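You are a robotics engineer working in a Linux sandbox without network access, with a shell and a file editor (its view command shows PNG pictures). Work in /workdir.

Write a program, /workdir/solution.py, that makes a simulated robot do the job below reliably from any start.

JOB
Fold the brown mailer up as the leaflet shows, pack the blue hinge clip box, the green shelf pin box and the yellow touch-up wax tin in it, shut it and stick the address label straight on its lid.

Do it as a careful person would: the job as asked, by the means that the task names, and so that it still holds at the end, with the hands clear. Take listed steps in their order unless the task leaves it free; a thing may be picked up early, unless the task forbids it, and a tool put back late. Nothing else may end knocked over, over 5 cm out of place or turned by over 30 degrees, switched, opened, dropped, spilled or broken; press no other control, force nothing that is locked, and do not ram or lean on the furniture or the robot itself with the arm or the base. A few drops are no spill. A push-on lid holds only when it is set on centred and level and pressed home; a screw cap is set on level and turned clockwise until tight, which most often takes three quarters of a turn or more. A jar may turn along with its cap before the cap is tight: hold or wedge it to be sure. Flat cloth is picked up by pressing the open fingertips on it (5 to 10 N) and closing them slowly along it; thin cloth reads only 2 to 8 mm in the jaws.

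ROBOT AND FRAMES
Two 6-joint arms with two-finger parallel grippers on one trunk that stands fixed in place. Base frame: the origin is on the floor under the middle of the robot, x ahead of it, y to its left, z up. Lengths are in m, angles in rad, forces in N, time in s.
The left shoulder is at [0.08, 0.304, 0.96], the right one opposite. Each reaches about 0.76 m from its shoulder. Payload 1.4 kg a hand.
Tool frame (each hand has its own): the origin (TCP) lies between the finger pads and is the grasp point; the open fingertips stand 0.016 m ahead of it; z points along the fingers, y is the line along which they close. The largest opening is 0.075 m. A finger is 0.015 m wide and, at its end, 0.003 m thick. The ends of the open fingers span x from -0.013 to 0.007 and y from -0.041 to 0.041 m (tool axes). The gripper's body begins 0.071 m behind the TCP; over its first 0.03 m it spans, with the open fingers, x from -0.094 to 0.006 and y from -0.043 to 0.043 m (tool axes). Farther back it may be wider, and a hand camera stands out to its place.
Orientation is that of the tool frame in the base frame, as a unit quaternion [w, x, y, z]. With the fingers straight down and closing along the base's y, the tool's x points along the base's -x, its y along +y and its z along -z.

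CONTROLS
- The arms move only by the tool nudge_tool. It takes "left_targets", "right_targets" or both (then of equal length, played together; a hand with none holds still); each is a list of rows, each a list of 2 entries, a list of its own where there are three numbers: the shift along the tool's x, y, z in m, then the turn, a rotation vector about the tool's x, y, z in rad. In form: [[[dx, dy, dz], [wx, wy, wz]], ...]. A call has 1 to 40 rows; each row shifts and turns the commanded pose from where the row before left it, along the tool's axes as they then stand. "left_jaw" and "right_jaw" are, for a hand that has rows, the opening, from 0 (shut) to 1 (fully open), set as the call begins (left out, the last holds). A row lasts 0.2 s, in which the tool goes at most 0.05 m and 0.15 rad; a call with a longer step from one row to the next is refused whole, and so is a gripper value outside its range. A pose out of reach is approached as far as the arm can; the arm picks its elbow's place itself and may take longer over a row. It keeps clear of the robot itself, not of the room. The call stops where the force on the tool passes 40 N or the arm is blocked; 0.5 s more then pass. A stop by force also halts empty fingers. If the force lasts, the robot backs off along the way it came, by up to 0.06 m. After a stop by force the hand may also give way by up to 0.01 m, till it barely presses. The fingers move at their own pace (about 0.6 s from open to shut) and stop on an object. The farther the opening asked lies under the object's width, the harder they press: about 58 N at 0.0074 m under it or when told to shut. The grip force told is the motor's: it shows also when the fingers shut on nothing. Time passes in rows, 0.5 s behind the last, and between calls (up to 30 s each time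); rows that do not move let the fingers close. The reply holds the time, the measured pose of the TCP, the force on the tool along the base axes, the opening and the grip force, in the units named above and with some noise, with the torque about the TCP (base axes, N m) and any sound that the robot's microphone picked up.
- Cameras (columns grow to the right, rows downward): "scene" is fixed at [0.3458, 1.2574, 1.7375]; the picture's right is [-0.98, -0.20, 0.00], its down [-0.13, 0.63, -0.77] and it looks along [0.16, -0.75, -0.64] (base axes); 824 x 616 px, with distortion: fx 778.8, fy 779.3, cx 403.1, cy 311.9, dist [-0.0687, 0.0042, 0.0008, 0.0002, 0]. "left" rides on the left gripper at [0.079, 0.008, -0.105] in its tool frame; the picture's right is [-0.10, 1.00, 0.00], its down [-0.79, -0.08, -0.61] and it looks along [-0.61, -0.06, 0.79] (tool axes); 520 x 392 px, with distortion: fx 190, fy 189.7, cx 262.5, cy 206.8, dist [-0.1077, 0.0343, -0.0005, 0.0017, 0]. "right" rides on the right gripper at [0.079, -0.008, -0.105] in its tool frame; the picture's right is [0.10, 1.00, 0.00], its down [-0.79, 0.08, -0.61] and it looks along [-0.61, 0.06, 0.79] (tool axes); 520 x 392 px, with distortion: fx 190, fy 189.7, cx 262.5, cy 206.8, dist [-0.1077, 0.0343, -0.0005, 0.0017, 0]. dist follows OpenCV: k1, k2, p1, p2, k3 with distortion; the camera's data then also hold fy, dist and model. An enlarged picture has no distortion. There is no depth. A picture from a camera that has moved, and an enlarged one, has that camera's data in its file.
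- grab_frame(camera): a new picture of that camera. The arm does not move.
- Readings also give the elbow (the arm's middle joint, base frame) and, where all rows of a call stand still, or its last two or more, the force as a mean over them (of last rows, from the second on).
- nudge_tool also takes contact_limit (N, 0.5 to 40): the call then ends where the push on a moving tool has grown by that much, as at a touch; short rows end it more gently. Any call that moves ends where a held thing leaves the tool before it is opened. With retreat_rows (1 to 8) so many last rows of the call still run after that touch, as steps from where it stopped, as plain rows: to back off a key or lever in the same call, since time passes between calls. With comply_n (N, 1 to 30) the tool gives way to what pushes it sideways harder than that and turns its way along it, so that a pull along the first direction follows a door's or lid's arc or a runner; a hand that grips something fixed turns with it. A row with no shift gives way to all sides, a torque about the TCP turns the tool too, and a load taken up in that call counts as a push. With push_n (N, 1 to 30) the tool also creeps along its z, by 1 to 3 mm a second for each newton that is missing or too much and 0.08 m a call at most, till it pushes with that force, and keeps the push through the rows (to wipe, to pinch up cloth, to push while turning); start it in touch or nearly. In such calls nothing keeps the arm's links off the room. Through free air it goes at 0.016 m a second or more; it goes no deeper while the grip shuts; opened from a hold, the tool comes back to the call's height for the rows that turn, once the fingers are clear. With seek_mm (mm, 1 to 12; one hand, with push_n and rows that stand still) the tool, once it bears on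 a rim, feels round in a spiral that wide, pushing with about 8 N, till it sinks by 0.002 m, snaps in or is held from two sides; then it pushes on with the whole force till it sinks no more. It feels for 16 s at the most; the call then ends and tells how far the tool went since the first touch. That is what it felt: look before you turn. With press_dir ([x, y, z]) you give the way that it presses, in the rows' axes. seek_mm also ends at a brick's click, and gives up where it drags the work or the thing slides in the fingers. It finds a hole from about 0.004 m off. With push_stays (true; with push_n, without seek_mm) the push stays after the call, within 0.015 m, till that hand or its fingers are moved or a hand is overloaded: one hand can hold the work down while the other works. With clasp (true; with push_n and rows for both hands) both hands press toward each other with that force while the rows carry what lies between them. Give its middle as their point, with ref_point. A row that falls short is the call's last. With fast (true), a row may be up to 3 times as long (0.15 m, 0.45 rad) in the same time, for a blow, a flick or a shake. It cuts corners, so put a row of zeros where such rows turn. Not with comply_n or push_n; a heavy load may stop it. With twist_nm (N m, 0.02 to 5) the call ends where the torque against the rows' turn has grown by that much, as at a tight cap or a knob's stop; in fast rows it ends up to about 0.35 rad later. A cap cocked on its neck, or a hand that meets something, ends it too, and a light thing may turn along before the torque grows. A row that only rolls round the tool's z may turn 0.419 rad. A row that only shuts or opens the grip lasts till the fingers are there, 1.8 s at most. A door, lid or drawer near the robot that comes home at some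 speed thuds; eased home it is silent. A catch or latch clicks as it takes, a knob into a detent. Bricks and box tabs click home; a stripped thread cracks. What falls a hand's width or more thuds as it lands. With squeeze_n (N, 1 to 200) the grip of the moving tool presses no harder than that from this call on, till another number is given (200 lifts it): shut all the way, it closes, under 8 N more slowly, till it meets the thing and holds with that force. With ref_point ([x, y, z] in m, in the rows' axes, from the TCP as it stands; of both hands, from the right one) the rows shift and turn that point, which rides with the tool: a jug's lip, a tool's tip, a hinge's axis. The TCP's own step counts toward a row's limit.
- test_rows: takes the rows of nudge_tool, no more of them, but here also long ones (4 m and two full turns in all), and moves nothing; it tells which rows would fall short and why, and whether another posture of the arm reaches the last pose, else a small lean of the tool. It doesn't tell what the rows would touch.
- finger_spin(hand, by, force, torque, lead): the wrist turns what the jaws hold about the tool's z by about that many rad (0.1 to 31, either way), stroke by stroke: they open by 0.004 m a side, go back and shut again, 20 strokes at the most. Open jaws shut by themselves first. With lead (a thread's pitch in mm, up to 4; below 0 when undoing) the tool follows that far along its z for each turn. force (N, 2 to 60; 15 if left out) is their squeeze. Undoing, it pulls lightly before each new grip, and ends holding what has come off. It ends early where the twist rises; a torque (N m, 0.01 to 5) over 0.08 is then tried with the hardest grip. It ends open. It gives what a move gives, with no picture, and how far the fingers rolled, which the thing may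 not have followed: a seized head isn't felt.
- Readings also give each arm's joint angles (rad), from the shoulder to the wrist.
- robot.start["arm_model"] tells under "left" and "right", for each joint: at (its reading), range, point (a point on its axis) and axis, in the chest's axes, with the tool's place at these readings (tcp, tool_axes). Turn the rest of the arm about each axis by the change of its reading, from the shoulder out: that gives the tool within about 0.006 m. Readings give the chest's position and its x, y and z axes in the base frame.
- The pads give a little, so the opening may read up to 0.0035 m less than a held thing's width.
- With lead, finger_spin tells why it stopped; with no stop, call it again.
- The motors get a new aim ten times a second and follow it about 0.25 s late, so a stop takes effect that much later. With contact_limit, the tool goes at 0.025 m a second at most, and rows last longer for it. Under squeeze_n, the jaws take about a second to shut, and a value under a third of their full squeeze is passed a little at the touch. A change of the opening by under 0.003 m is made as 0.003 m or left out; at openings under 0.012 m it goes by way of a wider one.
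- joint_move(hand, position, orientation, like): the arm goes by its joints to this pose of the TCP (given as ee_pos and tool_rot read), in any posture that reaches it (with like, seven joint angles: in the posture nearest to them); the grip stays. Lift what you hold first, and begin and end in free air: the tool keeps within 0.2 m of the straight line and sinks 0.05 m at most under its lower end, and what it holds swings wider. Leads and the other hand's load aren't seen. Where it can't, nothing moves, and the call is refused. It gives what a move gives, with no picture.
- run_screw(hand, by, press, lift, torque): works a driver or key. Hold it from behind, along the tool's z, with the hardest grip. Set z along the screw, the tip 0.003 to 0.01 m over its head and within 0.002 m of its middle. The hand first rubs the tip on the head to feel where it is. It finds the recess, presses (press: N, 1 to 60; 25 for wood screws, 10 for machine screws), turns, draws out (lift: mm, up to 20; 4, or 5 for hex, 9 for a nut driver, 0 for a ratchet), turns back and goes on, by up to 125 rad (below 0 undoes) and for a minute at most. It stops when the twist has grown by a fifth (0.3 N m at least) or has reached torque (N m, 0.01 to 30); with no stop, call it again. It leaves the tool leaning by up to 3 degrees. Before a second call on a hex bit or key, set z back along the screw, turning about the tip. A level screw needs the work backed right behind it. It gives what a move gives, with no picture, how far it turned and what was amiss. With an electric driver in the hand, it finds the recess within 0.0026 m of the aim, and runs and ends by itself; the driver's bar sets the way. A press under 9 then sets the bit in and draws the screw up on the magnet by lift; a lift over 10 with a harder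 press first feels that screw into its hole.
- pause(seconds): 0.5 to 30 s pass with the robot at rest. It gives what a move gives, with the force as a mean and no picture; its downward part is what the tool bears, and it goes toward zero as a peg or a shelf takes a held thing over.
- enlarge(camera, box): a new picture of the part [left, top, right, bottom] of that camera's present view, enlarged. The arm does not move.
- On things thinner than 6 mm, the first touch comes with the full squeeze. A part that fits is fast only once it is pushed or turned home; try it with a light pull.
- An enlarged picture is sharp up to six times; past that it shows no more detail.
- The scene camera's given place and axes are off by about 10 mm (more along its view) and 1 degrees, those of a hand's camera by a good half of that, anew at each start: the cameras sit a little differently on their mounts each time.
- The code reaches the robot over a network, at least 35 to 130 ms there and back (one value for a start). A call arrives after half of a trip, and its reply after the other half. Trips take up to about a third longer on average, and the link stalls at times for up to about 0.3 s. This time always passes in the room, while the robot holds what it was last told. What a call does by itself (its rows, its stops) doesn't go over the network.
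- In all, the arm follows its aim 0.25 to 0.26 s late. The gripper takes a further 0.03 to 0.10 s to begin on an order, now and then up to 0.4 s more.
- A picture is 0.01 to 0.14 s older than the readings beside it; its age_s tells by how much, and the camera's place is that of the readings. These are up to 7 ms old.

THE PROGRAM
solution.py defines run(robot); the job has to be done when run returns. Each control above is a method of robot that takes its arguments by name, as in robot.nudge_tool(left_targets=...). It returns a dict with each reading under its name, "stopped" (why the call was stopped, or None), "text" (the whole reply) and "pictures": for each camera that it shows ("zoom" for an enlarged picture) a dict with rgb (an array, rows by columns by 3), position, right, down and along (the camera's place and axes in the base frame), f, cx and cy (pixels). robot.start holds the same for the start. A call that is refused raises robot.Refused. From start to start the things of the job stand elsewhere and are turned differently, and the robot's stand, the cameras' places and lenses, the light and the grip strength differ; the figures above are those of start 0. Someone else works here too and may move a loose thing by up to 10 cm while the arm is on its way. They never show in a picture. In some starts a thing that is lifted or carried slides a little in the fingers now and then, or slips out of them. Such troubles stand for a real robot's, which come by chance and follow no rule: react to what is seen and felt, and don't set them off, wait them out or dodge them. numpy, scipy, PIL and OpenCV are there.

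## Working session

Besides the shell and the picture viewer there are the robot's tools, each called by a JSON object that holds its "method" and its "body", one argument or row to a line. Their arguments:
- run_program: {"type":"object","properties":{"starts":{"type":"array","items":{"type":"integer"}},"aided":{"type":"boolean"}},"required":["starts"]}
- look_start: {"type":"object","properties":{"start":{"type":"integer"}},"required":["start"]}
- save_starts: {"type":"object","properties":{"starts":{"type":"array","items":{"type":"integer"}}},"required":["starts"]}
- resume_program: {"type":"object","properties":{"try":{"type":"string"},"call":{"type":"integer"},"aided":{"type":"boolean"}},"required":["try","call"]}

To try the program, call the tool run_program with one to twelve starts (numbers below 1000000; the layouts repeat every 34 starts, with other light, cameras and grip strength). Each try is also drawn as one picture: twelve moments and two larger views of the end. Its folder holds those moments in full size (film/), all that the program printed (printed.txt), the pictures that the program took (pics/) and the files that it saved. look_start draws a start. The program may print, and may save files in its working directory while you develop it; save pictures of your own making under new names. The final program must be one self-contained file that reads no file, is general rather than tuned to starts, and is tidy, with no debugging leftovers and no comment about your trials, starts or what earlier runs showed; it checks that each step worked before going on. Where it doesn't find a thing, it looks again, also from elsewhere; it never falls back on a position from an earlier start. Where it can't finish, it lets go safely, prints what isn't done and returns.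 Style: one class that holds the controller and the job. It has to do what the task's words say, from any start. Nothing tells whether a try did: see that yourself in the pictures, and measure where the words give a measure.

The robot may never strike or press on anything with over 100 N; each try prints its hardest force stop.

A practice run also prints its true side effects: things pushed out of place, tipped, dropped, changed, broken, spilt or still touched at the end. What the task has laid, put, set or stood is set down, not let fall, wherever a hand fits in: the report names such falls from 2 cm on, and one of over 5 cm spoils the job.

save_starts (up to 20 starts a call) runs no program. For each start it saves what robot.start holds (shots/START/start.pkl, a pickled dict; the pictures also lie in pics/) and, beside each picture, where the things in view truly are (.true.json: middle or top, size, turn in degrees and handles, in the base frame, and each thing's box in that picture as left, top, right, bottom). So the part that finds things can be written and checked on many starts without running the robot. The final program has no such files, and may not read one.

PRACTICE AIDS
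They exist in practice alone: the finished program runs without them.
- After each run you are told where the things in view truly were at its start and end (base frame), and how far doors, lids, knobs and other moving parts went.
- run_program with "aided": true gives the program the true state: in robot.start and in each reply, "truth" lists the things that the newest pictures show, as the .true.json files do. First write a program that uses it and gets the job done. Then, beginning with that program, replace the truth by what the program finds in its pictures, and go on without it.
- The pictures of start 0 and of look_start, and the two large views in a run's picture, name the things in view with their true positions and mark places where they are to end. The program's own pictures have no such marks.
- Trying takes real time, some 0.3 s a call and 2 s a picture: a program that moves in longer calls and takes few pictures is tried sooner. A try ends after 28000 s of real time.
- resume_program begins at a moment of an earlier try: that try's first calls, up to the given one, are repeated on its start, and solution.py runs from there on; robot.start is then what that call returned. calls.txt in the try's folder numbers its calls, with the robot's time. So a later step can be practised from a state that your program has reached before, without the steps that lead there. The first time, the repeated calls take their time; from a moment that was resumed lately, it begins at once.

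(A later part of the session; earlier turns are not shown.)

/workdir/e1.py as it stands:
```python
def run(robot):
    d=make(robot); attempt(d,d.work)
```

```bash
cd /workdir && ./mk e1.py && cat src/f_shut.py src/g_pack.py
```

```text
    # ------------------------------------------------------------ shutting

    def pinch(self, hand, above, grip, jaw=0.45, squeeze=20):
        """Comes to the grip by way of the poses above it and shuts the jaws. Tells whether they hold card."""
        self.go({hand: above}, jaws={hand: jaw})
        self.go({hand: [grip]}, speed=0.08)
        self.go({}, jaws={hand: 0}, still=6, squeeze_n=squeeze)
        return self.pinches(hand)

    def let_go(self, hand, away, jaw=0.45):
        self.go({hand: [self.arms[hand].aim]})
        self.go({}, jaws={hand: jaw}, still=2, squeeze_n=200)
        if away:
            self.go({hand: away}, still=1)

    def hold_wall(self, hand, above, grip):
        """Takes a wall between the jaws and presses the box down by it."""
        if not self.holds_at(hand, grip):
            self.arms[hand].holding = True
            self.pinch(hand, above, grip, squeeze=40)
            self.go({hand: [(grip[0], -13 * UP)]})

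    def hold_side(self, hand):
        *above, grip = (self.astride(hand, 0.095, z, 0, 38, y=y) for y, z in ((-0.05, 0.13), (-0.02, 0.08), (-0.02, 0.036)))
        self.hold_wall(hand, above, grip)

    def hold_front(self, hand):
        *above, grip = (self.spot(hand, out, -WALL_Y - 0.003, z, 0, 52, 90) for out, z in ((0.08, 0.13), (0.06, 0.08), (0.045, 0.038)))
        self.hold_wall(hand, above, grip)

    def on_lid(self, along, ahead, lid=None):
        """The Y and Z of the point so far along the lid from its crease and so far ahead of it."""
        (cw, sw), lid = cos_sin(self.angles['back wall']), self.angles['lid'] if lid is None else lid
        c, s = cos_sin(self.angles['back wall'] + lid)
        return WALL_Y + WALL_SPAN * cw + along * c - ahead * s, CARD / 2 + WALL_SPAN * sw + along * s + ahead * c

    def fold_wing(self, hand, dwell):
        """Turns the lid's wing forward between the jaws, then pushes it on with the outer finger till it is nearly flat."""
        name, half = f'{hand} wing', 0.014

        def held(angle, r=0.024):
            c, s = cos_sin(angle)
            return self.spot(hand, WING_X + r * c, *self.on_lid(0.06, r * s), angle, 52, 90 - angle)

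        def pushed(angle, push=0.0, off=0.0):
            c, s = cos_sin(angle)
            return self.spot(hand, WING_X + 0.034 * c + (0.002 + off) * s - half,
                             *self.on_lid(0.06, 0.034 * s - (0.002 + off) * c, np.interp(angle, (100, 150), (0, -6))),
                             90, 52, 0, (-push * s, -push * c, 0))
        start = self.angles[name]
        if start < 60:
            above = [self.shifted(hand, held(start, 0.075), z=z) for z in (0.06, 0.015)]
            if not self.pinch(hand, above, held(start), 0.5):
                return self.let_go(hand, above[::-1])
            self.log('pinched', hand)
            self.follow(hand, [held(angle) for angle in np.linspace(start, 92, 7)[1:]])
            self.log('turned', hand)
        else:
            self.go({hand: [self.shifted(hand, pushed(start, 0, 0.008), 0, y, z) for y, z in ((-0.06, 0.04), (-0.04, 0), (0, 0))]},
                    jaws={hand: 2 * half / OPENING})
        self.follow(hand, [pushed(92, 1)], speed=0.03, jaws={hand: 2 * half / OPENING}, still=2, squeeze_n=200)
        self.overbend(hand, pushed, 92, 157, 0.05, dwell)
        self.go({hand: [pushed(85), self.shifted(hand, pushed(85), 0, -0.05, 0.01)]}, speed=0.1)
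        self.angles[name] = 88

    def across_lid(self, hand, y, z, pitch, force=(0, 0, 0), back=0.0):
        """A pose whose jaws close across the lid's far edge. The point given lies so far back of their middle."""
        s, (c, sn) = SIDE[hand], cos_sin(pitch)
        R = rexp([np.radians(pitch), 0, 0]) @ axes(lean(180, 30) * [s, 1, 1], [s, 0, 0])
        M = self.box @ tip_at([s * 0.025, y - back * c, z - back * sn], R)
        return self.within_reach(hand, M), self.box[:3, :3] @ force

    def fold_tuck(self, hand):
        """Turns the tuck flap forward between the jaws, then pushes it on with the upper finger."""
        half, lean = 0.012, 14

        def held(angle, lid, r=0.034, push=0.0):
            c, s = cos_sin(angle)
            return self.across_lid(hand, *self.on_lid(LID_SPAN + r * c, r * s, lid), max(angle + lid, 8), (0, push, 0))

        def pushed(angle, push=0.0):
            c, s = cos_sin(angle)
            return self.across_lid(hand, *self.on_lid(LID_SPAN + 0.038 * c + 0.002 * s, 0.038 * s - 0.002 * c, lean),
                                   np.interp(angle, (60, 90), (72, 55)), (0, np.interp(angle, (60, 120), (0.1, 0.55)) * push, -push), half)
        start, lid = self.angles['tuck flap'], self.angles['lid']
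        if not self.pinch(hand, [held(start, lid, 0.075)], held(start, lid), 0.5, 30):
            return self.let_go(hand, [held(start, lid, 0.075)])
        self.log('pinched', hand)
        self.follow(hand, [held(angle, 0, push=angle / 70) for angle in np.linspace(start, 75, 6)[1:]])
        self.log('turned', hand)
        self.wait(7)
        self.follow(hand, [held(60, lean, 0.038)], speed=0.04, still=1)
        self.log('leant', hand)
        self.follow(hand, [pushed(61, 1.5)], speed=0.02, jaws={hand: 2 * half / OPENING}, still=1, squeeze_n=200)
        self.log('opened', hand)
        for angles in ((70, 80, 90), (100, 105), (110, 115)):
            self.go({hand: [pushed(angle, np.interp(angle, (60, 80, 115), (2, 5, 7.5))) for angle in angles]}, speed=0.04, still=1)
            self.log(f'push {angles[-1]}', hand)
            if self.tip(hand)[2] < 0.152:
                break
        self.wait(5)
        self.go({hand: [pushed(angles[-1] - 12, 2), pushed(65), self.shifted(hand, pushed(60), 0.02, -0.04, 0.02)]}, speed=0.1)
        self.angles.update({'tuck flap': 68, 'lid': 4})

    def close_lid(self, hand, lead, depth=0.014):
        """Carries the lid down with the tuck flap bent far in between the parted jaws, till the flap is in the box."""
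        def wedged(lid, depth, push=0.0, turn=0.0, ahead=0.034):
            c, s = cos_sin(lid)
            return self.across_lid(hand, *self.on_lid(LID_SPAN - depth, ahead, lid), np.interp(lid, (16, 68), (12, 42)),
                                   (0, push * s - turn * c, -push * c - turn * s), -self.arms[hand].jaw * OPENING / 2)

        def pressed(lid, pitch, push, half):
            c, s = cos_sin(lid)
            return self.across_lid(hand, *self.on_lid(0.068, -0.002, lid), pitch, (0, -push * c, -push * s), half)

        def lag(lid):
            """How far the fingertip trails its aim along the lid, and round the lid's crease."""
            (c, s), (_, y, z) = cos_sin(lid), self.box[:3, :3].T @ (apply(self.true_pose(hand), TIP) - apply(self.arms[hand].aim, TIP))
            return z * c - y * s, y * c + z * s
        lid, turn = self.angles['lid'], 1.8
        self.arms[hand].jaw = 0.05 / OPENING
        before = wedged(lid, -0.06, ahead=0.031)
        self.go({hand: [before]}, jaws={hand: 0.05 / OPENING})
        self.go({hand: [wedged(lid, -0.03, ahead=0.031), wedged(lid + lead, 0, 3, ahead=0.033), wedged(lid + lead, depth + 0.003, 5.5)]},
                speed=0.05, still=1)
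        self.log('entered', hand)
        if lag(lid)[0] > 0.012:
            self.go({hand: [before]}, speed=0.08)
            return
        lid, self.arms[hand].jaw = min(lid + 12, 62), 0.038 / OPENING
        self.go({hand: [wedged(lid, depth, 5.5)]}, speed=0.04, jaws={hand: 0.038 / OPENING}, still=1)
        self.log('wedged', hand)
        for goal, push, opening in ((38, 5, 0.038), (54, 5, 0.042), (68, 3.5, 0.042), (68, 3.5, 0.042), (68, 3.5, 0.042)):
            if goal > lid or (goal == lid and lag(lid)[1] > 0.008):
                turn = np.clip(turn + 250 * (lag(lid)[1] - 0.004), 1.8, 7)
                self.arms[hand].jaw = opening / OPENING
                self.go({hand: [wedged(angle, depth, push, turn) for angle in np.linspace(lid, goal, 3)[1:]]}, speed=0.07,
                        jaws={hand: opening / OPENING}, still=int(goal == lid))
                lid = goal
                self.log(f'moved {turn:.1f}', hand)
        self.go({hand: [pressed(69, 24, 2, 0.022)]}, speed=0.04)
        self.log('over', hand)
        self.go({hand: [pressed(71, 12, 2.5, 0.032)]}, speed=0.02, jaws={hand: 0.064 / OPENING}, still=1)
        self.log('in', hand)
        self.go({hand: [pressed(80, 10, 5, 0.032), pressed(90, 8, 8, 0.032), pressed(90, 8, 14, 0.032)]}, speed=0.04, still=2)
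        self.log('down', hand)
        self.wait(10)
        self.go({hand: [pressed(90, 8, 0, 0.032), self.shifted(hand, pressed(90, 8, 0, 0.032), z=0.09)]}, speed=0.1)

    # ------------------------------------------------------------ handling the items

    def leeway(self, hand, M):
        """How far the joints stay off their limits at this pose, and the arm off the robot's body, in rad or dm."""
        model = self.arms[hand].model
        q, error = solve_joints(model, M, model.at)
        places = forward(model, q)[2]
        balls = ((places[3], 0.108), (places[4], 0.114), (apply(M, [0.087, 0, -0.118]), 0.07), (apply(M, [-0.09, 0, -0.08]), 0.11))
        return -1 if error > 0.001 else min(
            *(q - model.limits[:, 0] - 0.08), *(model.limits[:, 1] - 0.08 - q), q[2] - STRAIGHTEST,
            *(10 * (np.linalg.norm(np.maximum(p[::2] - BODY_CORNER, 0)) - radius) for p, radius in balls))

    def reachable(self, hand, M):
        return self.leeway(hand, M) > 0

    def bearing(self, hand, M):
        x, y, _ = M[:3, 3] - self.arms[hand].model.points[0]
        return np.degrees(np.arctan2(y, x))

    def overlook(self, hand, x, y, height=0.24):
        """Takes a picture of the bench round this place from well above it."""
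        heading = self.bearing(hand, pose(p=[x, y, 0]))
        self.go({hand: [self.within_reach(hand, tip_at([x, y, BENCH + height], axes(-UP, turn_z(heading) @ [-1, 0, 0])))]},
                jaws={hand: 1}, still=2)
        return self.look(hand)

    def sight_item(self, item, views, near=None):
        """Takes up the item's place from the view that shows it best. Tells whether one does."""
        best = max((locate_item(view, item, near) for view in views), key=lambda f: (f.score - 0.4) * min(f.pixels, 50))
        if best.score > 0.42:
            self.places[item.name] = best.pose
        return best.score > 0.42

    def search_item(self, item):
        for x, y in ITEM_LOOKOUTS:
            if self.sight_item(item, [self.overlook('left', x, y)]):
                return
        raise Unfinished(f'the {item.name} is not to be seen')

    def item_grip(self, place, tilt, up=0.0):
        """The hand's pose to hold an item that lies at this place, with the fingers leant along its length."""
        return place @ tip_at([0.007 * cos_sin(tilt)[1], 0, 0.0065 + up], axes(lean(0, tilt), [-1, 0, 0]))

    def can_grip(self, item, place, tilt):
        """Whether the left hand gets to the item at this place without meeting the others, the leaflet or the standing box."""
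        blocks = [(self.places[other.name], np.array(other.size) * [0.5, 0.5, 1])
                  for other in ITEMS if other is not item and other.name in self.places]
        blocks.append((self.leaflet @ pose(axes(LEAFLET_SLOPE, [1, 0, 0]), [0, -LEAFLET[1] / 2, 0]), (LEAFLET[0] / 2, 0, 0.3)))
        if self.angles['back wall'] > 45:
            blocks += [(self.box, (0.1, 0.06, 0.062)), (self.box @ pose(p=[0, 0.06, 0]), (0.14, 0.012, 0.225))]
        M = self.item_grip(place, tilt)
        return all(np.linalg.norm(np.maximum(np.abs(apply(inverse(frame) @ M, middle)) - half, 0)) > radius
                   for frame, half in blocks for *middle, radius in HAND_BALLS) and all(
            self.reachable('left', self.item_grip(place, tilt, up)) for up in (0, 0.05))

    def grip_choices(self, item, tilts, place=None):
        """The item's place, turned the way that the fingers are to lean, and their tilt, for each grip in reach."""
        place = self.places[item.name] if place is None else place
        bearing = self.bearing('left', place)
        turn = wrap(heading_of(place) - bearing, 180)
        turns = (0, 30, -30, 70, -70) if item.round else (turn, wrap(turn + 180))
        choices = [(on_bench(*place[:2, 3], bearing + turn), tilt) for tilt in tilts for turn in turns]
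        return [choice for choice in choices if self.can_grip(item, *choice)]

    def pick_up(self, item, tilts):
        """Comes down on the item, looking again on the way, and lifts it. Tells the tilt, or None if it is not held."""
        hand, heights = 'left', [0.09, 0.035]
        for _ in range(6):
            choices = self.grip_choices(item, tilts)
            if not choices:
                return None
            place, tilt = choices[0]
            if not heights:
                break
            if gap(self.arms[hand].aim, self.item_grip(place, tilt, 0.09))[0] > 0.07:
                self.rise(hand, 0.11)
            self.go({hand: [self.within_reach(hand, self.item_grip(place, tilt, heights.pop(0)))]}, jaws={hand: 1}, still=2)
            self.refind(item)
            if np.linalg.norm(self.places[item.name][:3, 3] - place[:3, 3]) > 0.025:
                heights = [0.09, 0.035]
        if self.descend(hand, [self.item_grip(place, tilt, up) for up in (0.022, 0.001)]) is None:
            return None
        self.log('around', hand)
        self.go({}, jaws={hand: 0}, still=7, squeeze_n=12)
        self.carrying = self.holds(item)
        self.log(f'width {self.reading["left_gripper_width"]}', hand)
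        if not self.carrying:
            self.go({}, jaws={hand: 1}, still=3, squeeze_n=200)
        self.go({hand: [self.item_grip(place, tilt, 0.03)]}, speed=0.08)
        return tilt if self.holds(item) else None

    def holds(self, item):
        return -0.006 < self.reading['left_gripper_width'] - item.size[1] < 0.003

    def height(self, hand):
        return apply(self.arms[hand].aim, TIP)[2] - BENCH

    def rise(self, hand, height):
        """Takes the fingertips straight up to this height, if they are lower."""
        lack = height - self.height(hand)
        if lack > 0.005:
            self.go({hand: [self.shifted(hand, self.arms[hand].aim, z=lack)]})

    def release(self, item, room):
        self.carrying = False
        self.go({}, jaws={'left': (item.size[1] + room) / OPENING}, still=3, squeeze_n=200)

    def free_spots(self, item, tilt):
        """The places on the bench that fingers at this tilt reach, the nearest ones that are in nobody's way first."""
        spots = PLAN[cv2.erode(np.uint8(self.wood), cv2.getStructuringElement(cv2.MORPH_ELLIPSE, (11, 11))) > 0]
        far = np.linalg.norm((spots - self.arms['left'].model.points[0])[:, :2], axis=1)
        spots = spots[(spots[:, 0] > self.plan.route[0][0, 3] - 0.06) & (spots[:, 0] < 0.62) & (spots[:, 1] > 0.15)
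                      & (far < 0.53 + 0.25 * cos_sin(tilt)[1])]
        room = np.minimum(room_left(spots, self.plan) - item.radius, self.apart(item, spots))
        way = np.linalg.norm(spots - self.places[item.name][:3, 3], axis=1)
        return spots[np.argsort(way + 20 * np.maximum(0.018 - room, 0))][:300]

    def apart(self, item, spots):
        """How much room the item would leave to the other ones at each of these spots."""
        return np.min([np.linalg.norm(spots - self.places[other.name][:3, 3], axis=1) - item.radius - other.radius
                       for other in ITEMS if other is not item], 0)

    def free_place(self, item, tilt):
        """Where to put the item that is held at this tilt, so that it can be gripped for packing."""
        for spot in self.free_spots(item, min(tilt, item.tilts[0])):
            for turn in (0, 25, -25):
                place = on_bench(*spot[:2], self.bearing('left', pose(p=spot)) + turn)
                if self.can_grip(item, place, tilt) and self.can_grip(item, place, item.tilts[0]):
                    return place
        return self.places[item.name]

    def draw(self, item, press=6):
        """Presses the fingertips on an item that can't be gripped where it lies, and drags it to where it can."""
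        hand, start = 'left', self.places[item.name]
        bearing, near = self.bearing(hand, start), min(self.apart(item, start[None, :3, 3])[0], 0) - 0.001
        goals = (spot for spot in self.free_spots(item, -10) if self.grip_choices(item, ASIDE_TILTS, pose(start[:3, :3], spot))
                 and self.apart(item, np.linspace(start[:3, 3], spot, 12)).min() > near)
        for goal in goals:
            for tilt, roll in ((20, 0), (35, 0), (0, 75), (0, -75)):
                R = axes(lean(bearing, tilt), turn_z(bearing + roll) @ [-1, 0, 0])
                first, last = (tip_at(p + UP * item.size[2], R) for p in (start[:3, 3], goal))
                if self.reachable(hand, first) and self.reachable(hand, last):
                    force = press * (0.4 * unit(goal - start[:3, 3] + 1e-6) - UP)
                    self.rise(hand, 0.11)
                    self.go({hand: [self.shifted(hand, first, z=z) for z in (0.08, 0.015)]}, jaws={hand: 0})
                    self.go({hand: [first, (first, -press * UP), (first, force), (last, force), last]}, speed=0.06, still=1)
                    self.places[item.name] = pose(start[:3, :3], goal)
                    return
        raise Unfinished(f'the {item.name} is out of reach')

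    def set_aside(self, item):
        """One try to move the item to a free place."""
        if not self.grip_choices(item, ASIDE_TILTS):
            self.draw(item)
        elif (tilt := self.pick_up(item, ASIDE_TILTS)) is not None:
            self.put_down(item, self.free_place(item, tilt), tilt)
        self.rise('left', 0.09)
        self.refind(item)

    def put_down(self, item, place, tilt):
        self.go({'left': [self.item_grip(place, tilt, max(0.03, self.height('left') - 0.007))]}, speed=0.15)
        if self.holds(item):
            self.go({'left': [(self.item_grip(place, tilt), -2 * UP)]}, speed=0.06, still=1)
            self.places[item.name] = place
        self.release(item, OPENING)

    def refind(self, item):
        if not self.sight_item(item, [self.look('left')], self.places[item.name][:3, 3]):
            self.search_item(item)
        self.ilog(item)

    def look_in(self):
        hand = 'left'
        self.go({hand: [self.spot(hand, -0.015, -0.03, 0.15, 0, 0, 88)]}, jaws={hand: 0}, still=2)
        return self.look(hand)

    def descend(self, hand, aims):
        """Goes from aim to aim, making up at each for what the soft joints leave. None if something is in the way."""
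        trim = np.zeros(3)
        for aim in aims:
            for _ in range(3):
                moved = self.go({hand: [pose(p=trim) @ aim]}, speed=0.06, still=1)
                off = apply(aim, TIP) - apply(self.true_pose(hand), TIP)
                print('     off', fm(self.box[:3,:3].T@off*1e3), 'trim', fm(self.box[:3,:3].T@trim*1e3))
                if not moved or off[2] < -0.007 or off[2] + trim[2] < -0.009:
                    return None
                if np.linalg.norm(off) < 0.002:
                    break
                trim = np.clip(trim + 0.7 * off, -0.012, 0.012)
        return trim

    def put_in(self, item, tilt):
        """Lowers the item that is held into the first of its berths that is free, and lets go."""
        def at(x, y, z):
            return self.item_grip(self.box @ pose(turn_z(90), [x, y, CARD]), tilt, z)
        hand, (x, y, *_) = 'left', item.berths[0]
        if not self.go({hand: [at(-0.23, -0.025, 0.035), at(-0.19, -0.025, 0.085)]}, speed=0.15, still=1):
            return
        self.watch()
        self.go({hand: [at(x, y - 0.02, 0.085), at(x, y - 0.004, 0.074)]}, speed=0.12, still=1)
        self.track(cameras=[hand])
        for x, y, floor, *end in item.berths:
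            if not self.holds(item):
                return
            trim = self.descend(hand, [at(x, y, z) for z in (0.068, 0.048, 0.027) if z > floor + 0.02]
                                + [at(x, y, floor + 0.005)])
            self.log('down', hand)
            if trim is not None:
                break
            self.rise(hand, 0.08)
        else:
            return self.rise(hand, 0.1)
        path = [at(*end, floor)]
        self.go({hand: [pose(p=trim) @ M for M in (at(*end, floor + 0.004), path[0])]}, speed=0.03, still=2)
        self.log('set', hand)
        self.release(item, 0.005)
        if item.shove:
            finger = TIP + [0, item.size[1] / 2 + 0.0025, 0]
            rolled = tip_at(apply(path[0], finger), rexp(self.box[:3, 1] * -0.3) @ path[0][:3, :3], finger)
            path += [self.shifted(hand, rolled, 0, 0, 0.002), self.shifted(hand, rolled, -item.shove - 0.0025, 0, 0.002),
                     self.shifted(hand, rolled, 0.005 - item.shove, 0, 0.004)]
        path += [self.shifted(hand, path[-1], 0, -0.004, 0.03), self.shifted(hand, path[-1], 0, -0.012, 0.085)]
        self.go({hand: [pose(p=trim) @ M for M in path[1:]]}, speed=0.05)
```

```bash
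cd /workdir && cat src/h_label.py src/i_job.py src/z_dev.py; cat ed.py
```

```text
    # ------------------------------------------------------------ labelling

    def label_grip(self):
        """The plainest way to take the label that leaves the arm some leeway."""
        def leeway(grip):
            return min(0.1, *(self.leeway('right', self.label @ tip_at([0, y, z], label_attitude(*grip)))
                              for y, z in ((-0.07, 0.09), (-0.055, 0), (-0.026, 0.004), (-0.01, 0.07))))
        return max(LABEL_GRIPS, key=leeway)

    def labelling_place(self, grip):
        """Where the shut box is to lie so that the hand can lay the label on it with this grip."""
        def leeway(box):
            return min(0.12, *(self.leeway('right', box @ laying(grip, *u)) for u in ((LABEL_DROOP, 0.068, 0.06), (8,), (8, 0.105, 0.03))))
        return max((on_bench(*self.plan.rest[:2, 3], heading) for heading in (-88, -79, -70, -62)), key=leeway)

    def take_label(self, grip):
        """Pinches the label's free end and peels it off. Tells whether it was on the feeder and has left it."""
        hand = 'right'

        def at(y, z):
            return self.label @ tip_at([0, y, z], label_attitude(*grip))
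        self.overlook(hand, *self.label[:2, 3], 0.22)
        self.go({hand: [at(-0.07, 0.09)]}, jaws={hand: 0.35}, still=2)
        found = fit_label(self.look(hand), self.label, True)
        self.log(f'label {found.score:.2f} {fm(apply(inverse(self.label), found.pose[:3, 3]) * 1e3)} {heading_of(inverse(self.label) @ found.pose):.0f}')
        if found.score < 0.2 or np.greater(gap(found.pose, self.label), (0.02, 0.2)).any():
            return False
        self.label = found.pose
        self.lab2()
        self.go({hand: [at(-0.058, 0.03), at(-0.055, 0)]}, speed=0.1, still=1)
        self.settle([hand], 3)
        self.go({hand: [(at(-0.026, 0.004), self.arms[hand].force)]}, speed=0.05, still=1)
        self.log('around', hand)
        self.go({}, jaws={hand: 0}, still=6, squeeze_n=20)
        self.log(f'shut {self.reading[hand + "_gripper_width"]}', hand)
        for path in (((-0.027, 0.02), (-0.015, 0.045)), ((-0.01, 0.07), (-0.03, 0.11))):
            self.follow(hand, [at(*point) for point in path], speed=0.04, still=1)
        view = self.look(hand)
        self.log(f'left {fit_label(view, self.label, True).score:.2f} {locate_label(view).score:.2f} {self.reading[hand + "_gripper_width"]}')
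        if fit_label(view, self.label, True).score < 0.2 and locate_label(view).score < 0.3:
            return True
        self.go({}, jaws={hand: 0.35}, still=2, squeeze_n=200)
        return False

    def lay_label(self, grip):
        """Sets the label's far end on the lid, lowers the rest, and lets go while the left hand holds it down."""
        def at(*place):
            return self.box @ laying(grip, *place)

        def finger(z, push=0, out=0.0):
            return self.spot('left', out - LABEL_X, 0.026, LID_Z + z, *LABEL_HOLD, (0, 0, -push))
        self.watch(cameras=['left'])
        self.go({'right': [at(LABEL_DROOP, 0.068, 0.06)]}, speed=0.12, still=1)
        self.watch(cameras=['left'])
        self.go({'right': [at(LABEL_DROOP, 0.068, 0.015)]}, speed=0.12, still=1)
        self.settle(['right'], 2, 2, 0.0015)
        self.lab('above')
        self.go({'right': [at(LABEL_DROOP, 0.068, -0.002)]}, speed=0.03, still=1)
        self.lab('touch')
        self.follow('right', [at(slope) for slope in np.linspace(LABEL_DROOP, 8, 5)[1:]], speed=0.03, still=1)
        self.lab('laid')
        self.go({'left': [finger(0.06, out=0.04), finger(0.015, out=0.005)]}, jaws={'left': 0})
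        self.go({'left': [finger(0.002), finger(0.002, 8)]}, speed=0.04, still=2)
        self.lab('held')
        self.go({}, jaws={'right': 0.16}, still=2, squeeze_n=200)
        self.lab('open')
        self.follow('right', [self.shifted('right', at(8), 0, -0.02, 0.002), self.shifted('right', at(8), 0, -0.04, 0.03)], speed=0.03, still=1)
        self.lab('off')
        self.go({'left': [finger(0.002), finger(0.015), finger(0.06, out=0.08)]}, speed=0.08)
        self.go({'right': [self.shifted('right', at(8), 0.05, -0.03, 0.1), self.lookout('right')]})

    def rub_label(self):
        """Presses the label on with the left hand's fingertips, row by row."""
        for opening, rows in ((0.014, (0.03, 0.01, -0.01, -0.03)), (0.044, (-0.031, -0.01, 0.01, 0.031))):
            path = [self.spot('left', -LABEL_X, y, LID_Z + z, 90, 0, 0, (0, 0, -push))
                    for y in rows for z, push in ((0.014, 0), (0, 0), (0, 9), (0, 9), (0, 0), (0.014, 0))]
            self.go({'left': path[:1]}, jaws={'left': opening / OPENING})
            self.go({'left': path}, speed=0.07)
            self.lab('dabbed')
        self.go({'left': [self.shifted('left', path[-1], z=0.05), self.lookout('left')]}, still=1)

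    # ------------------------------------------------------------ the job

    def find_label(self):
        """Looks for the label from above till two looks from different places agree."""
        seen = [locate_label(view) for view in self.survey if view.camera == 'right']
        for x, y in LABEL_LOOKOUTS:
            found = locate_label(self.overlook('right', x, y, 0.27))
            self.log(f'label {found.score:.2f} {fm(found.pose[:3, 3] * 1e3)} {heading_of(found.pose):.0f}')
            if found.score > 0.3 and any(f.score > 0.2 and np.less(gap(f.pose, found.pose), (0.025, 0.3)).all() for f in seen):
                self.label = found.pose
                return
            seen.append(found)
        raise Unfinished('the label is not to be seen')

    def find_items(self):
        """Looks over the left of the bench for the items, for free wood and for the leaflet."""
        views = [self.overlook('left', x, y) for x, y in ITEM_LOOKOUTS[:2]]
        self.wood = bench_map(self.survey + views, self.box)
        views += [view for view in self.survey if view.camera == 'left']
        for item in ITEMS:
            if not self.sight_item(item, views):
                self.search_item(item)
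            self.ilog(item)
        found = locate_leaflet(views[:2] + views[-2:])
        if found.score < 0.4:
            found = locate_leaflet([self.overlook('left', x, y, 0.28) for x, y in ITEM_LOOKOUTS[2:]])
        self.leaflet = found.pose
        self.log(f'leaflet {found.score:.2f} {fm(found.pose[:2, 3] * 1e3)} {heading_of(found.pose):.0f}')

    def in_the_way(self, item):
        return room_left(outline_of(self.places[item.name], item.size), self.plan).min() < 0.008

    def make_room(self):
        """Plans where the mailer is to lie, and moves the items out of its way."""
        self.find_label()
        self.find_items()
        self.plan = plan_places(self.box, self.label, self.leaflet)
        self.log('plan ' + ' '.join(fm([*M[:2, 3] * 1e3, heading_of(M)]) for M in self.plan.route + [self.plan.walls, self.plan.right, self.plan.rest]))
        for _ in range(9):
            blocking = [item for item in ITEMS if self.in_the_way(item)]
            if not blocking:
                return
            self.set_aside(max(blocking, key=lambda item: self.places[item.name][1, 3]))
        raise Unfinished('there is no room to fold the mailer')

    def fold_box(self):
        self.go_on_at(self.plan.route[1])
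        for station in self.plan.route[2:]:
            self.bring(station)
        self.park(*HANDS)
        self.watch()
        self.checkpoint('dragged')
        self.fold_wall('back wall')
        if self.plan.back is not self.plan.walls:
            self.go_on_at(self.plan.walls)
        self.fold_wall('front wall')
        self.checkpoint('walls')
        self.fold_ears('left')
        self.go_on_at(self.plan.ears)
        self.fold_ears('right')
        self.go_on_at(self.plan.right)
        self.checkpoint('ears')
        self.fold_side('right')
        self.go_on_at(self.plan.rest)
        self.checkpoint('rside')
        self.fold_side('left')
        self.watch()
        self.checkpoint('sides')

    def lies_inside(self, item):
        view = self.look_in()
        self.measure([view], self.box, None, [()])
        share = colour_inside(view, self.box, item.colour, CARD + item.size[2]) / np.prod(item.size[:2])
        self.log(f'inside {share:.2f}')
        self.ilog(item)
        return share > 0.25

    def pack(self, item):
        for _ in range(6):
            self.rise('left', 0.14)
            self.keep_place()
            self.overlook('left', *self.places[item.name][:2, 3])
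            self.refind(item)
            if (np.abs(apply(inverse(self.box), self.places[item.name][:3, 3])[:2]) < (0.09, 0.055)).all():
                break
            if not self.grip_choices(item, item.tilts):
                self.set_aside(item)
            elif (tilt := self.pick_up(item, item.tilts)) is not None:
                self.put_in(item, tilt)
                if self.holds(item) and self.carrying:
                    self.put_down(item, self.free_place(item, tilt), tilt)
                    continue
                self.carrying = False
                if self.lies_inside(item):
                    break
        else:
            raise Unfinished(f'the {item.name} is not packed')
        self.places[item.name] = self.box

    def fold_wings(self):
        self.park(*HANDS)
        self.watch({'left wing': (-40, 120), 'right wing': (-40, 120), 'lid': (-3, 25)})
        for hand in HANDS:
            name = f'{hand} wing'
            for attempt in tries(5, lambda: self.angles[name] > 84, f'the {name} does not stay in'):
                if self.arms[hand].holding:
                    self.park(hand)
                    self.watch()
                self.keep_place()
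                self.hold_side(OTHER[hand])
                self.fold_wing(hand, 6 + 3 * attempt)
                self.park(hand)
                self.watch({name: (-40, 130), 'lid': (-3, 25)}, [hand])
        self.park(*HANDS)
        self.watch()

    def bend_tuck(self):
        for _ in tries(4, lambda: self.angles['tuck flap'] > 48, 'the tuck flap does not stay in'):
            self.keep_place()
            self.hold_front('left')
            self.go({'right': [self.spot('right', 0.1, -0.03, 0.24, 45, 35, 50)]})
            self.fold_tuck('right')
            self.park('right')
            self.watch({'tuck flap': (0, 100), 'lid': (-3, 25)}, ['right'])
        self.park(*HANDS)
        self.watch({'lid': (-3, 25)})

    def shut_lid(self):
        for attempt in tries(6, lambda: self.angles['lid'] > 86, 'the lid is not shut'):
            self.keep_place()
            self.go({'left': [self.spot('left', 0.25, -0.01, 0.16, 20, 22, 30)],
                     'right': [self.spot('right', 0.1, -0.03, 0.24, 45, 35, 50)]})
            self.close_lid('right', (5, 2, 8)[attempt % 3])
            self.park(*HANDS)
            still_open = any(colour_inside(view, self.box, colour, LID_Z) > 4.5e-4
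                             for view in map(self.look, HANDS) for colour in ('blue', 'green'))
            states = OPEN_LID if still_open else ((91, 90), (72, 100), *OPEN_LID[2:])
            self.watch(guesses=[{'lid': lid, 'tuck flap': tuck} for lid, tuck in states])
        self.angles.update({'lid': 91, 'tuck flap': 90})

    def label_box(self):
        for attempt in range(4):
            if attempt:
                self.find_label()
            grip = self.label_grip()
            self.log(f'grip {grip} {heading_of(self.labelling_place(grip)):.0f}')
            self.station = self.labelling_place(grip)
            if np.greater(gap(self.box, self.station), (0.025, 0.08)).any():
                self.go_on_at(self.station)
            if self.take_label(grip):
                break
        else:
            raise Unfinished('the label does not come off the feeder')
        self.checkpoint('held')
        self.lay_label(grip)
        self.rub_label()
        self.park(*HANDS)
        self.watch()
        wanted = self.box @ pose(p=[LABEL_X, 0, LID_Z])
        found = max((fit_label(self.look(hand), wanted, False) for hand in HANDS), key=lambda fit: fit.score)
        self.lab(f'end {found.score:.2f} {fm(apply(inverse(wanted), found.pose[:3, 3]) * 1e3)} {heading_of(inverse(wanted) @ found.pose):.0f}')
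        if found.score < 0.08 or np.greater(gap(found.pose, wanted), (0.015, 0.14)).any():
            raise Unfinished('the label does not lie straight on the lid')

    def work(self):
        self.calibrate()
        self.log('cal ' + fm(self.misfit, 1))
        self.make_room()
        self.checkpoint('room')
        self.fold_box()
        for item in ITEMS:
            self.pack(item)
        self.checkpoint('packed')
        self.fold_wings()
        self.checkpoint('wings')
        self.bend_tuck()
        self.checkpoint('flaps')
        self.shut_lid()
        self.checkpoint('shut')
        self.label_box()

import pickle,base64,zlib,time
np.set_printoptions(precision=4,suppress=True,linewidth=200)
def fm(v,n=0): return '['+' '.join(f'{x:.{n}f}' for x in v)+']'
SHORT=lambda k:''.join(w[0] for w in k.split()) if ' ' in k else k
REC=[]
class Dev(MailerJob):
    def __init__(s,robot,ck=None):
        s.n=0; s.truth={}; s.warned=None; s.clicks=0; s.carrying=False; s.trouble=None; s.places={}
        if ck is None: super().__init__(robot)
        else:
            s.__dict__.update(pickle.loads(zlib.decompress(base64.b64decode(ck)))); s.robot=robot; s.angles={**dict.fromkeys(NAMES[1:],0.0),**s.angles}
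            for a in s.arms.values(): a.holding=getattr(a,'holding',a.force[2]<-10)
            if 'station' not in s.__dict__: s.station=s.box; s.leaflet=on_bench(1.5,0,-90)
        s.take(robot.start)
    def take(s,r):
        for t in r.get('truth',[]): s.truth[t['name'].replace('brown mailer ','').replace('lid wing','wing')]=dict(t,n=s.n)
    def call(s,control,**a):
        try: r=super().call(control,**a)
        except s.robot.Refused as e:
            print('   REFUSED',s.n,control,str(e)[:200]); raise
        s.n+=1; s.take(r)
        REC.append(dict(n=s.n,control=control,**{h:dict(q=s.read_joints(h),qd=s.arms[h].q-s.arms[h].offset,lag=s.arms[h].lag.copy(),sent=s.arms[h].sent,F=s.arms[h].force,read=s.read_pose(h),f=s.reading[h+'_force']) for h in HANDS}))
        if control in('nudge_tool','joint_move','pause'):
            ex=[l for l in r['text'].split('\n') if l and not l.startswith(('t:','left_','right_','stops so far','hardest press','chest','left joints','right joints'))]
            if ex: print('   !!',s.n,' | '.join(ex)[:260])
        for c,p in (r.get('pictures') or {}).items():
            cam=a.get('camera',c); cv2.imwrite(f'p{s.n:03d}_{cam}.png',p['rgb'][:,:,::-1])
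            v=s.view_of(cam,p)
            pickle.dump(dict({k:x for k,x in p.items() if k!='rgb'},cam=cam,prior=v.prior,q=getattr(v,'q',None),truth=s.truth,n=s.n,box=s.box,angles=s.angles),open(f'p{s.n:03d}_{cam}.pkl','wb'))
        return r
    def command_for(s,hand,aim,force):
        M=super().command_for(hand,aim,force); arm=s.arms[hand]; e=gap(forward(arm.model,arm.q)[0],aim)
        if (e[0]>0.002 or e[1]>0.02) and s.warned!=(s.n,hand): s.warned=(s.n,hand); print('   IK',s.n+1,hand,fm(e,3),fm(arm.q,2))
        return M
    def measure(s,views,box,spans,guesses):
        ok=super().measure(views,box,spans,guesses); f=s.fit; g=list(guesses[0])
        print(f"{s.n:3d} {'recog' if g else 'track'} {f.score:.2f} n{f.count:.0f}",' '.join(f'{SHORT(n)}:{f.angles.get(n,0):.0f}' for n in dict.fromkeys([*(spans or {}),*g])),'|',s.state()); return ok
    def shot(s,*a): pass
    def peek(s,h='left'): s.look(h); s.log('peek')
    def checkpoint(s,name):
        d={k:v for k,v in s.__dict__.items() if k not in('robot','survey','sightings','views','fit')}; d['survey']=[]; d['sightings']=[]
        d['reading']={k:v for k,v in s.reading.items() if k not in('pictures','truth')}
        pickle.dump(d,open(f'ck_{name}.pkl','wb')); print(f'== {name} call {s.n} t={s.reading["t"]:.0f}')
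    def tbox(s):
        m=s.truth['brown mailer']; return on_bench(*m['centre'][:2],m['yaw'])
    def now(s,n): return s.truth[n]['now']
    def changed(s,k,v):
        if abs(v-s.__dict__.setdefault('shown',{}).get(k,0))<1.5: return False
        s.shown[k]=v; return True
    def state(s):
        if 'brown mailer' not in s.truth: return ''
        m=s.truth['brown mailer']; D=inverse(s.box)@s.tbox()
        return ' '.join(f"{SHORT(k)}={t['now']:.0f}" for k,t in sorted(s.truth.items()) if 'now' in t and s.changed(k,t['now']))+f" dbox{fm([*D[:2,3]*1e3,heading_of(D)])}"+(f" tilt{m['tilt']}" if m['tilt'] else '')
    def log(s,tag,h=None):
        o=''
        if h:
            arm=s.arms[h]; M=s.true_pose(h); tip=apply(inverse(s.box)@M,TIP); c=apply(inverse(s.box)@arm.aim,TIP)
            F=s.felt(h)
            o=f"{h[0]} tip{fm(tip*1e3)} err{fm((tip-c)*1e3)} F{fm(s.box[:3,:3].T@F)} f{max(np.linalg.norm(s.reading[x+'_force']) for x in HANDS):.0f}"
        print(f"{s.n:3d} {tag} {o}",s.state())
    def shot0(s,p=(0,0,0.04),half=0.16):
        c=s.scene_pic; d=apply(s.box,p)-c['position']; z=d@c['along']; u=c['cx']+c['f']*(d@c['right'])/z; v=c['cy']+c['f']*(d@c['down'])/z; k=half*c['f']/z
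        u=np.clip(u,k*1.33,823-k*1.33); v=np.clip(v,k,615-k)
        return s.call('enlarge',camera='scene',box=[int(b) for b in (u-k*1.33,v-k,u+k*1.33,v+k)])
import builtins,traceback
LOG=open('log.txt','w')
def print(*a,**k): builtins.print(*a,**k,file=LOG); LOG.flush()
def attempt(d,f):
    try: f()
    except Exception as e:
        print(traceback.format_exc()); builtins.print('FAIL',d.n,repr(e)[:200])
    else: builtins.print('ok',d.n)
def make(robot):
    d=Dev(robot,CK)
    if CK is None: d.scene_pic={k:v for k,v in robot.start['pictures']['scene'].items() if k!='rgb'}
    return d
def lab(d,tag):
    t=d.truth['address label']; B=inverse(d.tbox()); print(d.n,tag,'label',fm(apply(B,t['centre'])*1e3),f"yaw{wrap(t['yaw']-d.truth['brown mailer']['yaw']):.0f} tilt{t['tilt']}",fm((np.array(t['foot_top_z'])-BENCH)*1e3),*[h[0]+fm(apply(B@d.true_pose(h),TIP)*1e3) for h in HANDS],d.state())
Dev.lab=lab

def ilog(d,item):
    t=d.truth.get(item.name); P=d.places.get(item.name)
    if t is None or P is None: return
    print(d.n,item.colour,'true',fm(np.array(t['centre'])*1e3),f"{t['yaw']:.0f} tilt{t.get('tilt',0)} err",fm((P[:2,3]-t['centre'][:2])*1e3),f"{wrap(heading_of(P)-t['yaw'],180):.0f}",'inbox',fm(apply(inverse(d.tbox()),t['centre'])*1e3),f"{wrap(t['yaw']-heading_of(d.tbox()),180):.0f}",'' if t['n']==d.n else 'OLD')
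Dev.ilog=ilog

def lab2(d):
    t=d.truth['address label']; print(d.n,'label err',fm(apply(inverse(d.label),t['centre'])*1e3),f"{wrap(t['yaw']-heading_of(d.label)):.0f}")
Dev.lab2=lab2
def sub(f,*pairs):
    f='/workdir/src/'+f+'.py'; s=open(f).read()
    for a,b in zip(pairs[::2],pairs[1::2]):
        assert s.count(a)>=1,(f,a[:60]); s=s.replace(a,b)
    open(f,'w').write(s)
def cut(f,a,b,new):
    f='/workdir/src/'+f+'.py'; s=open(f).read(); i=s.index(a); j=s.index(b,i) if b else len(s); open(f,'w').write(s[:i]+new+s[j:])
```

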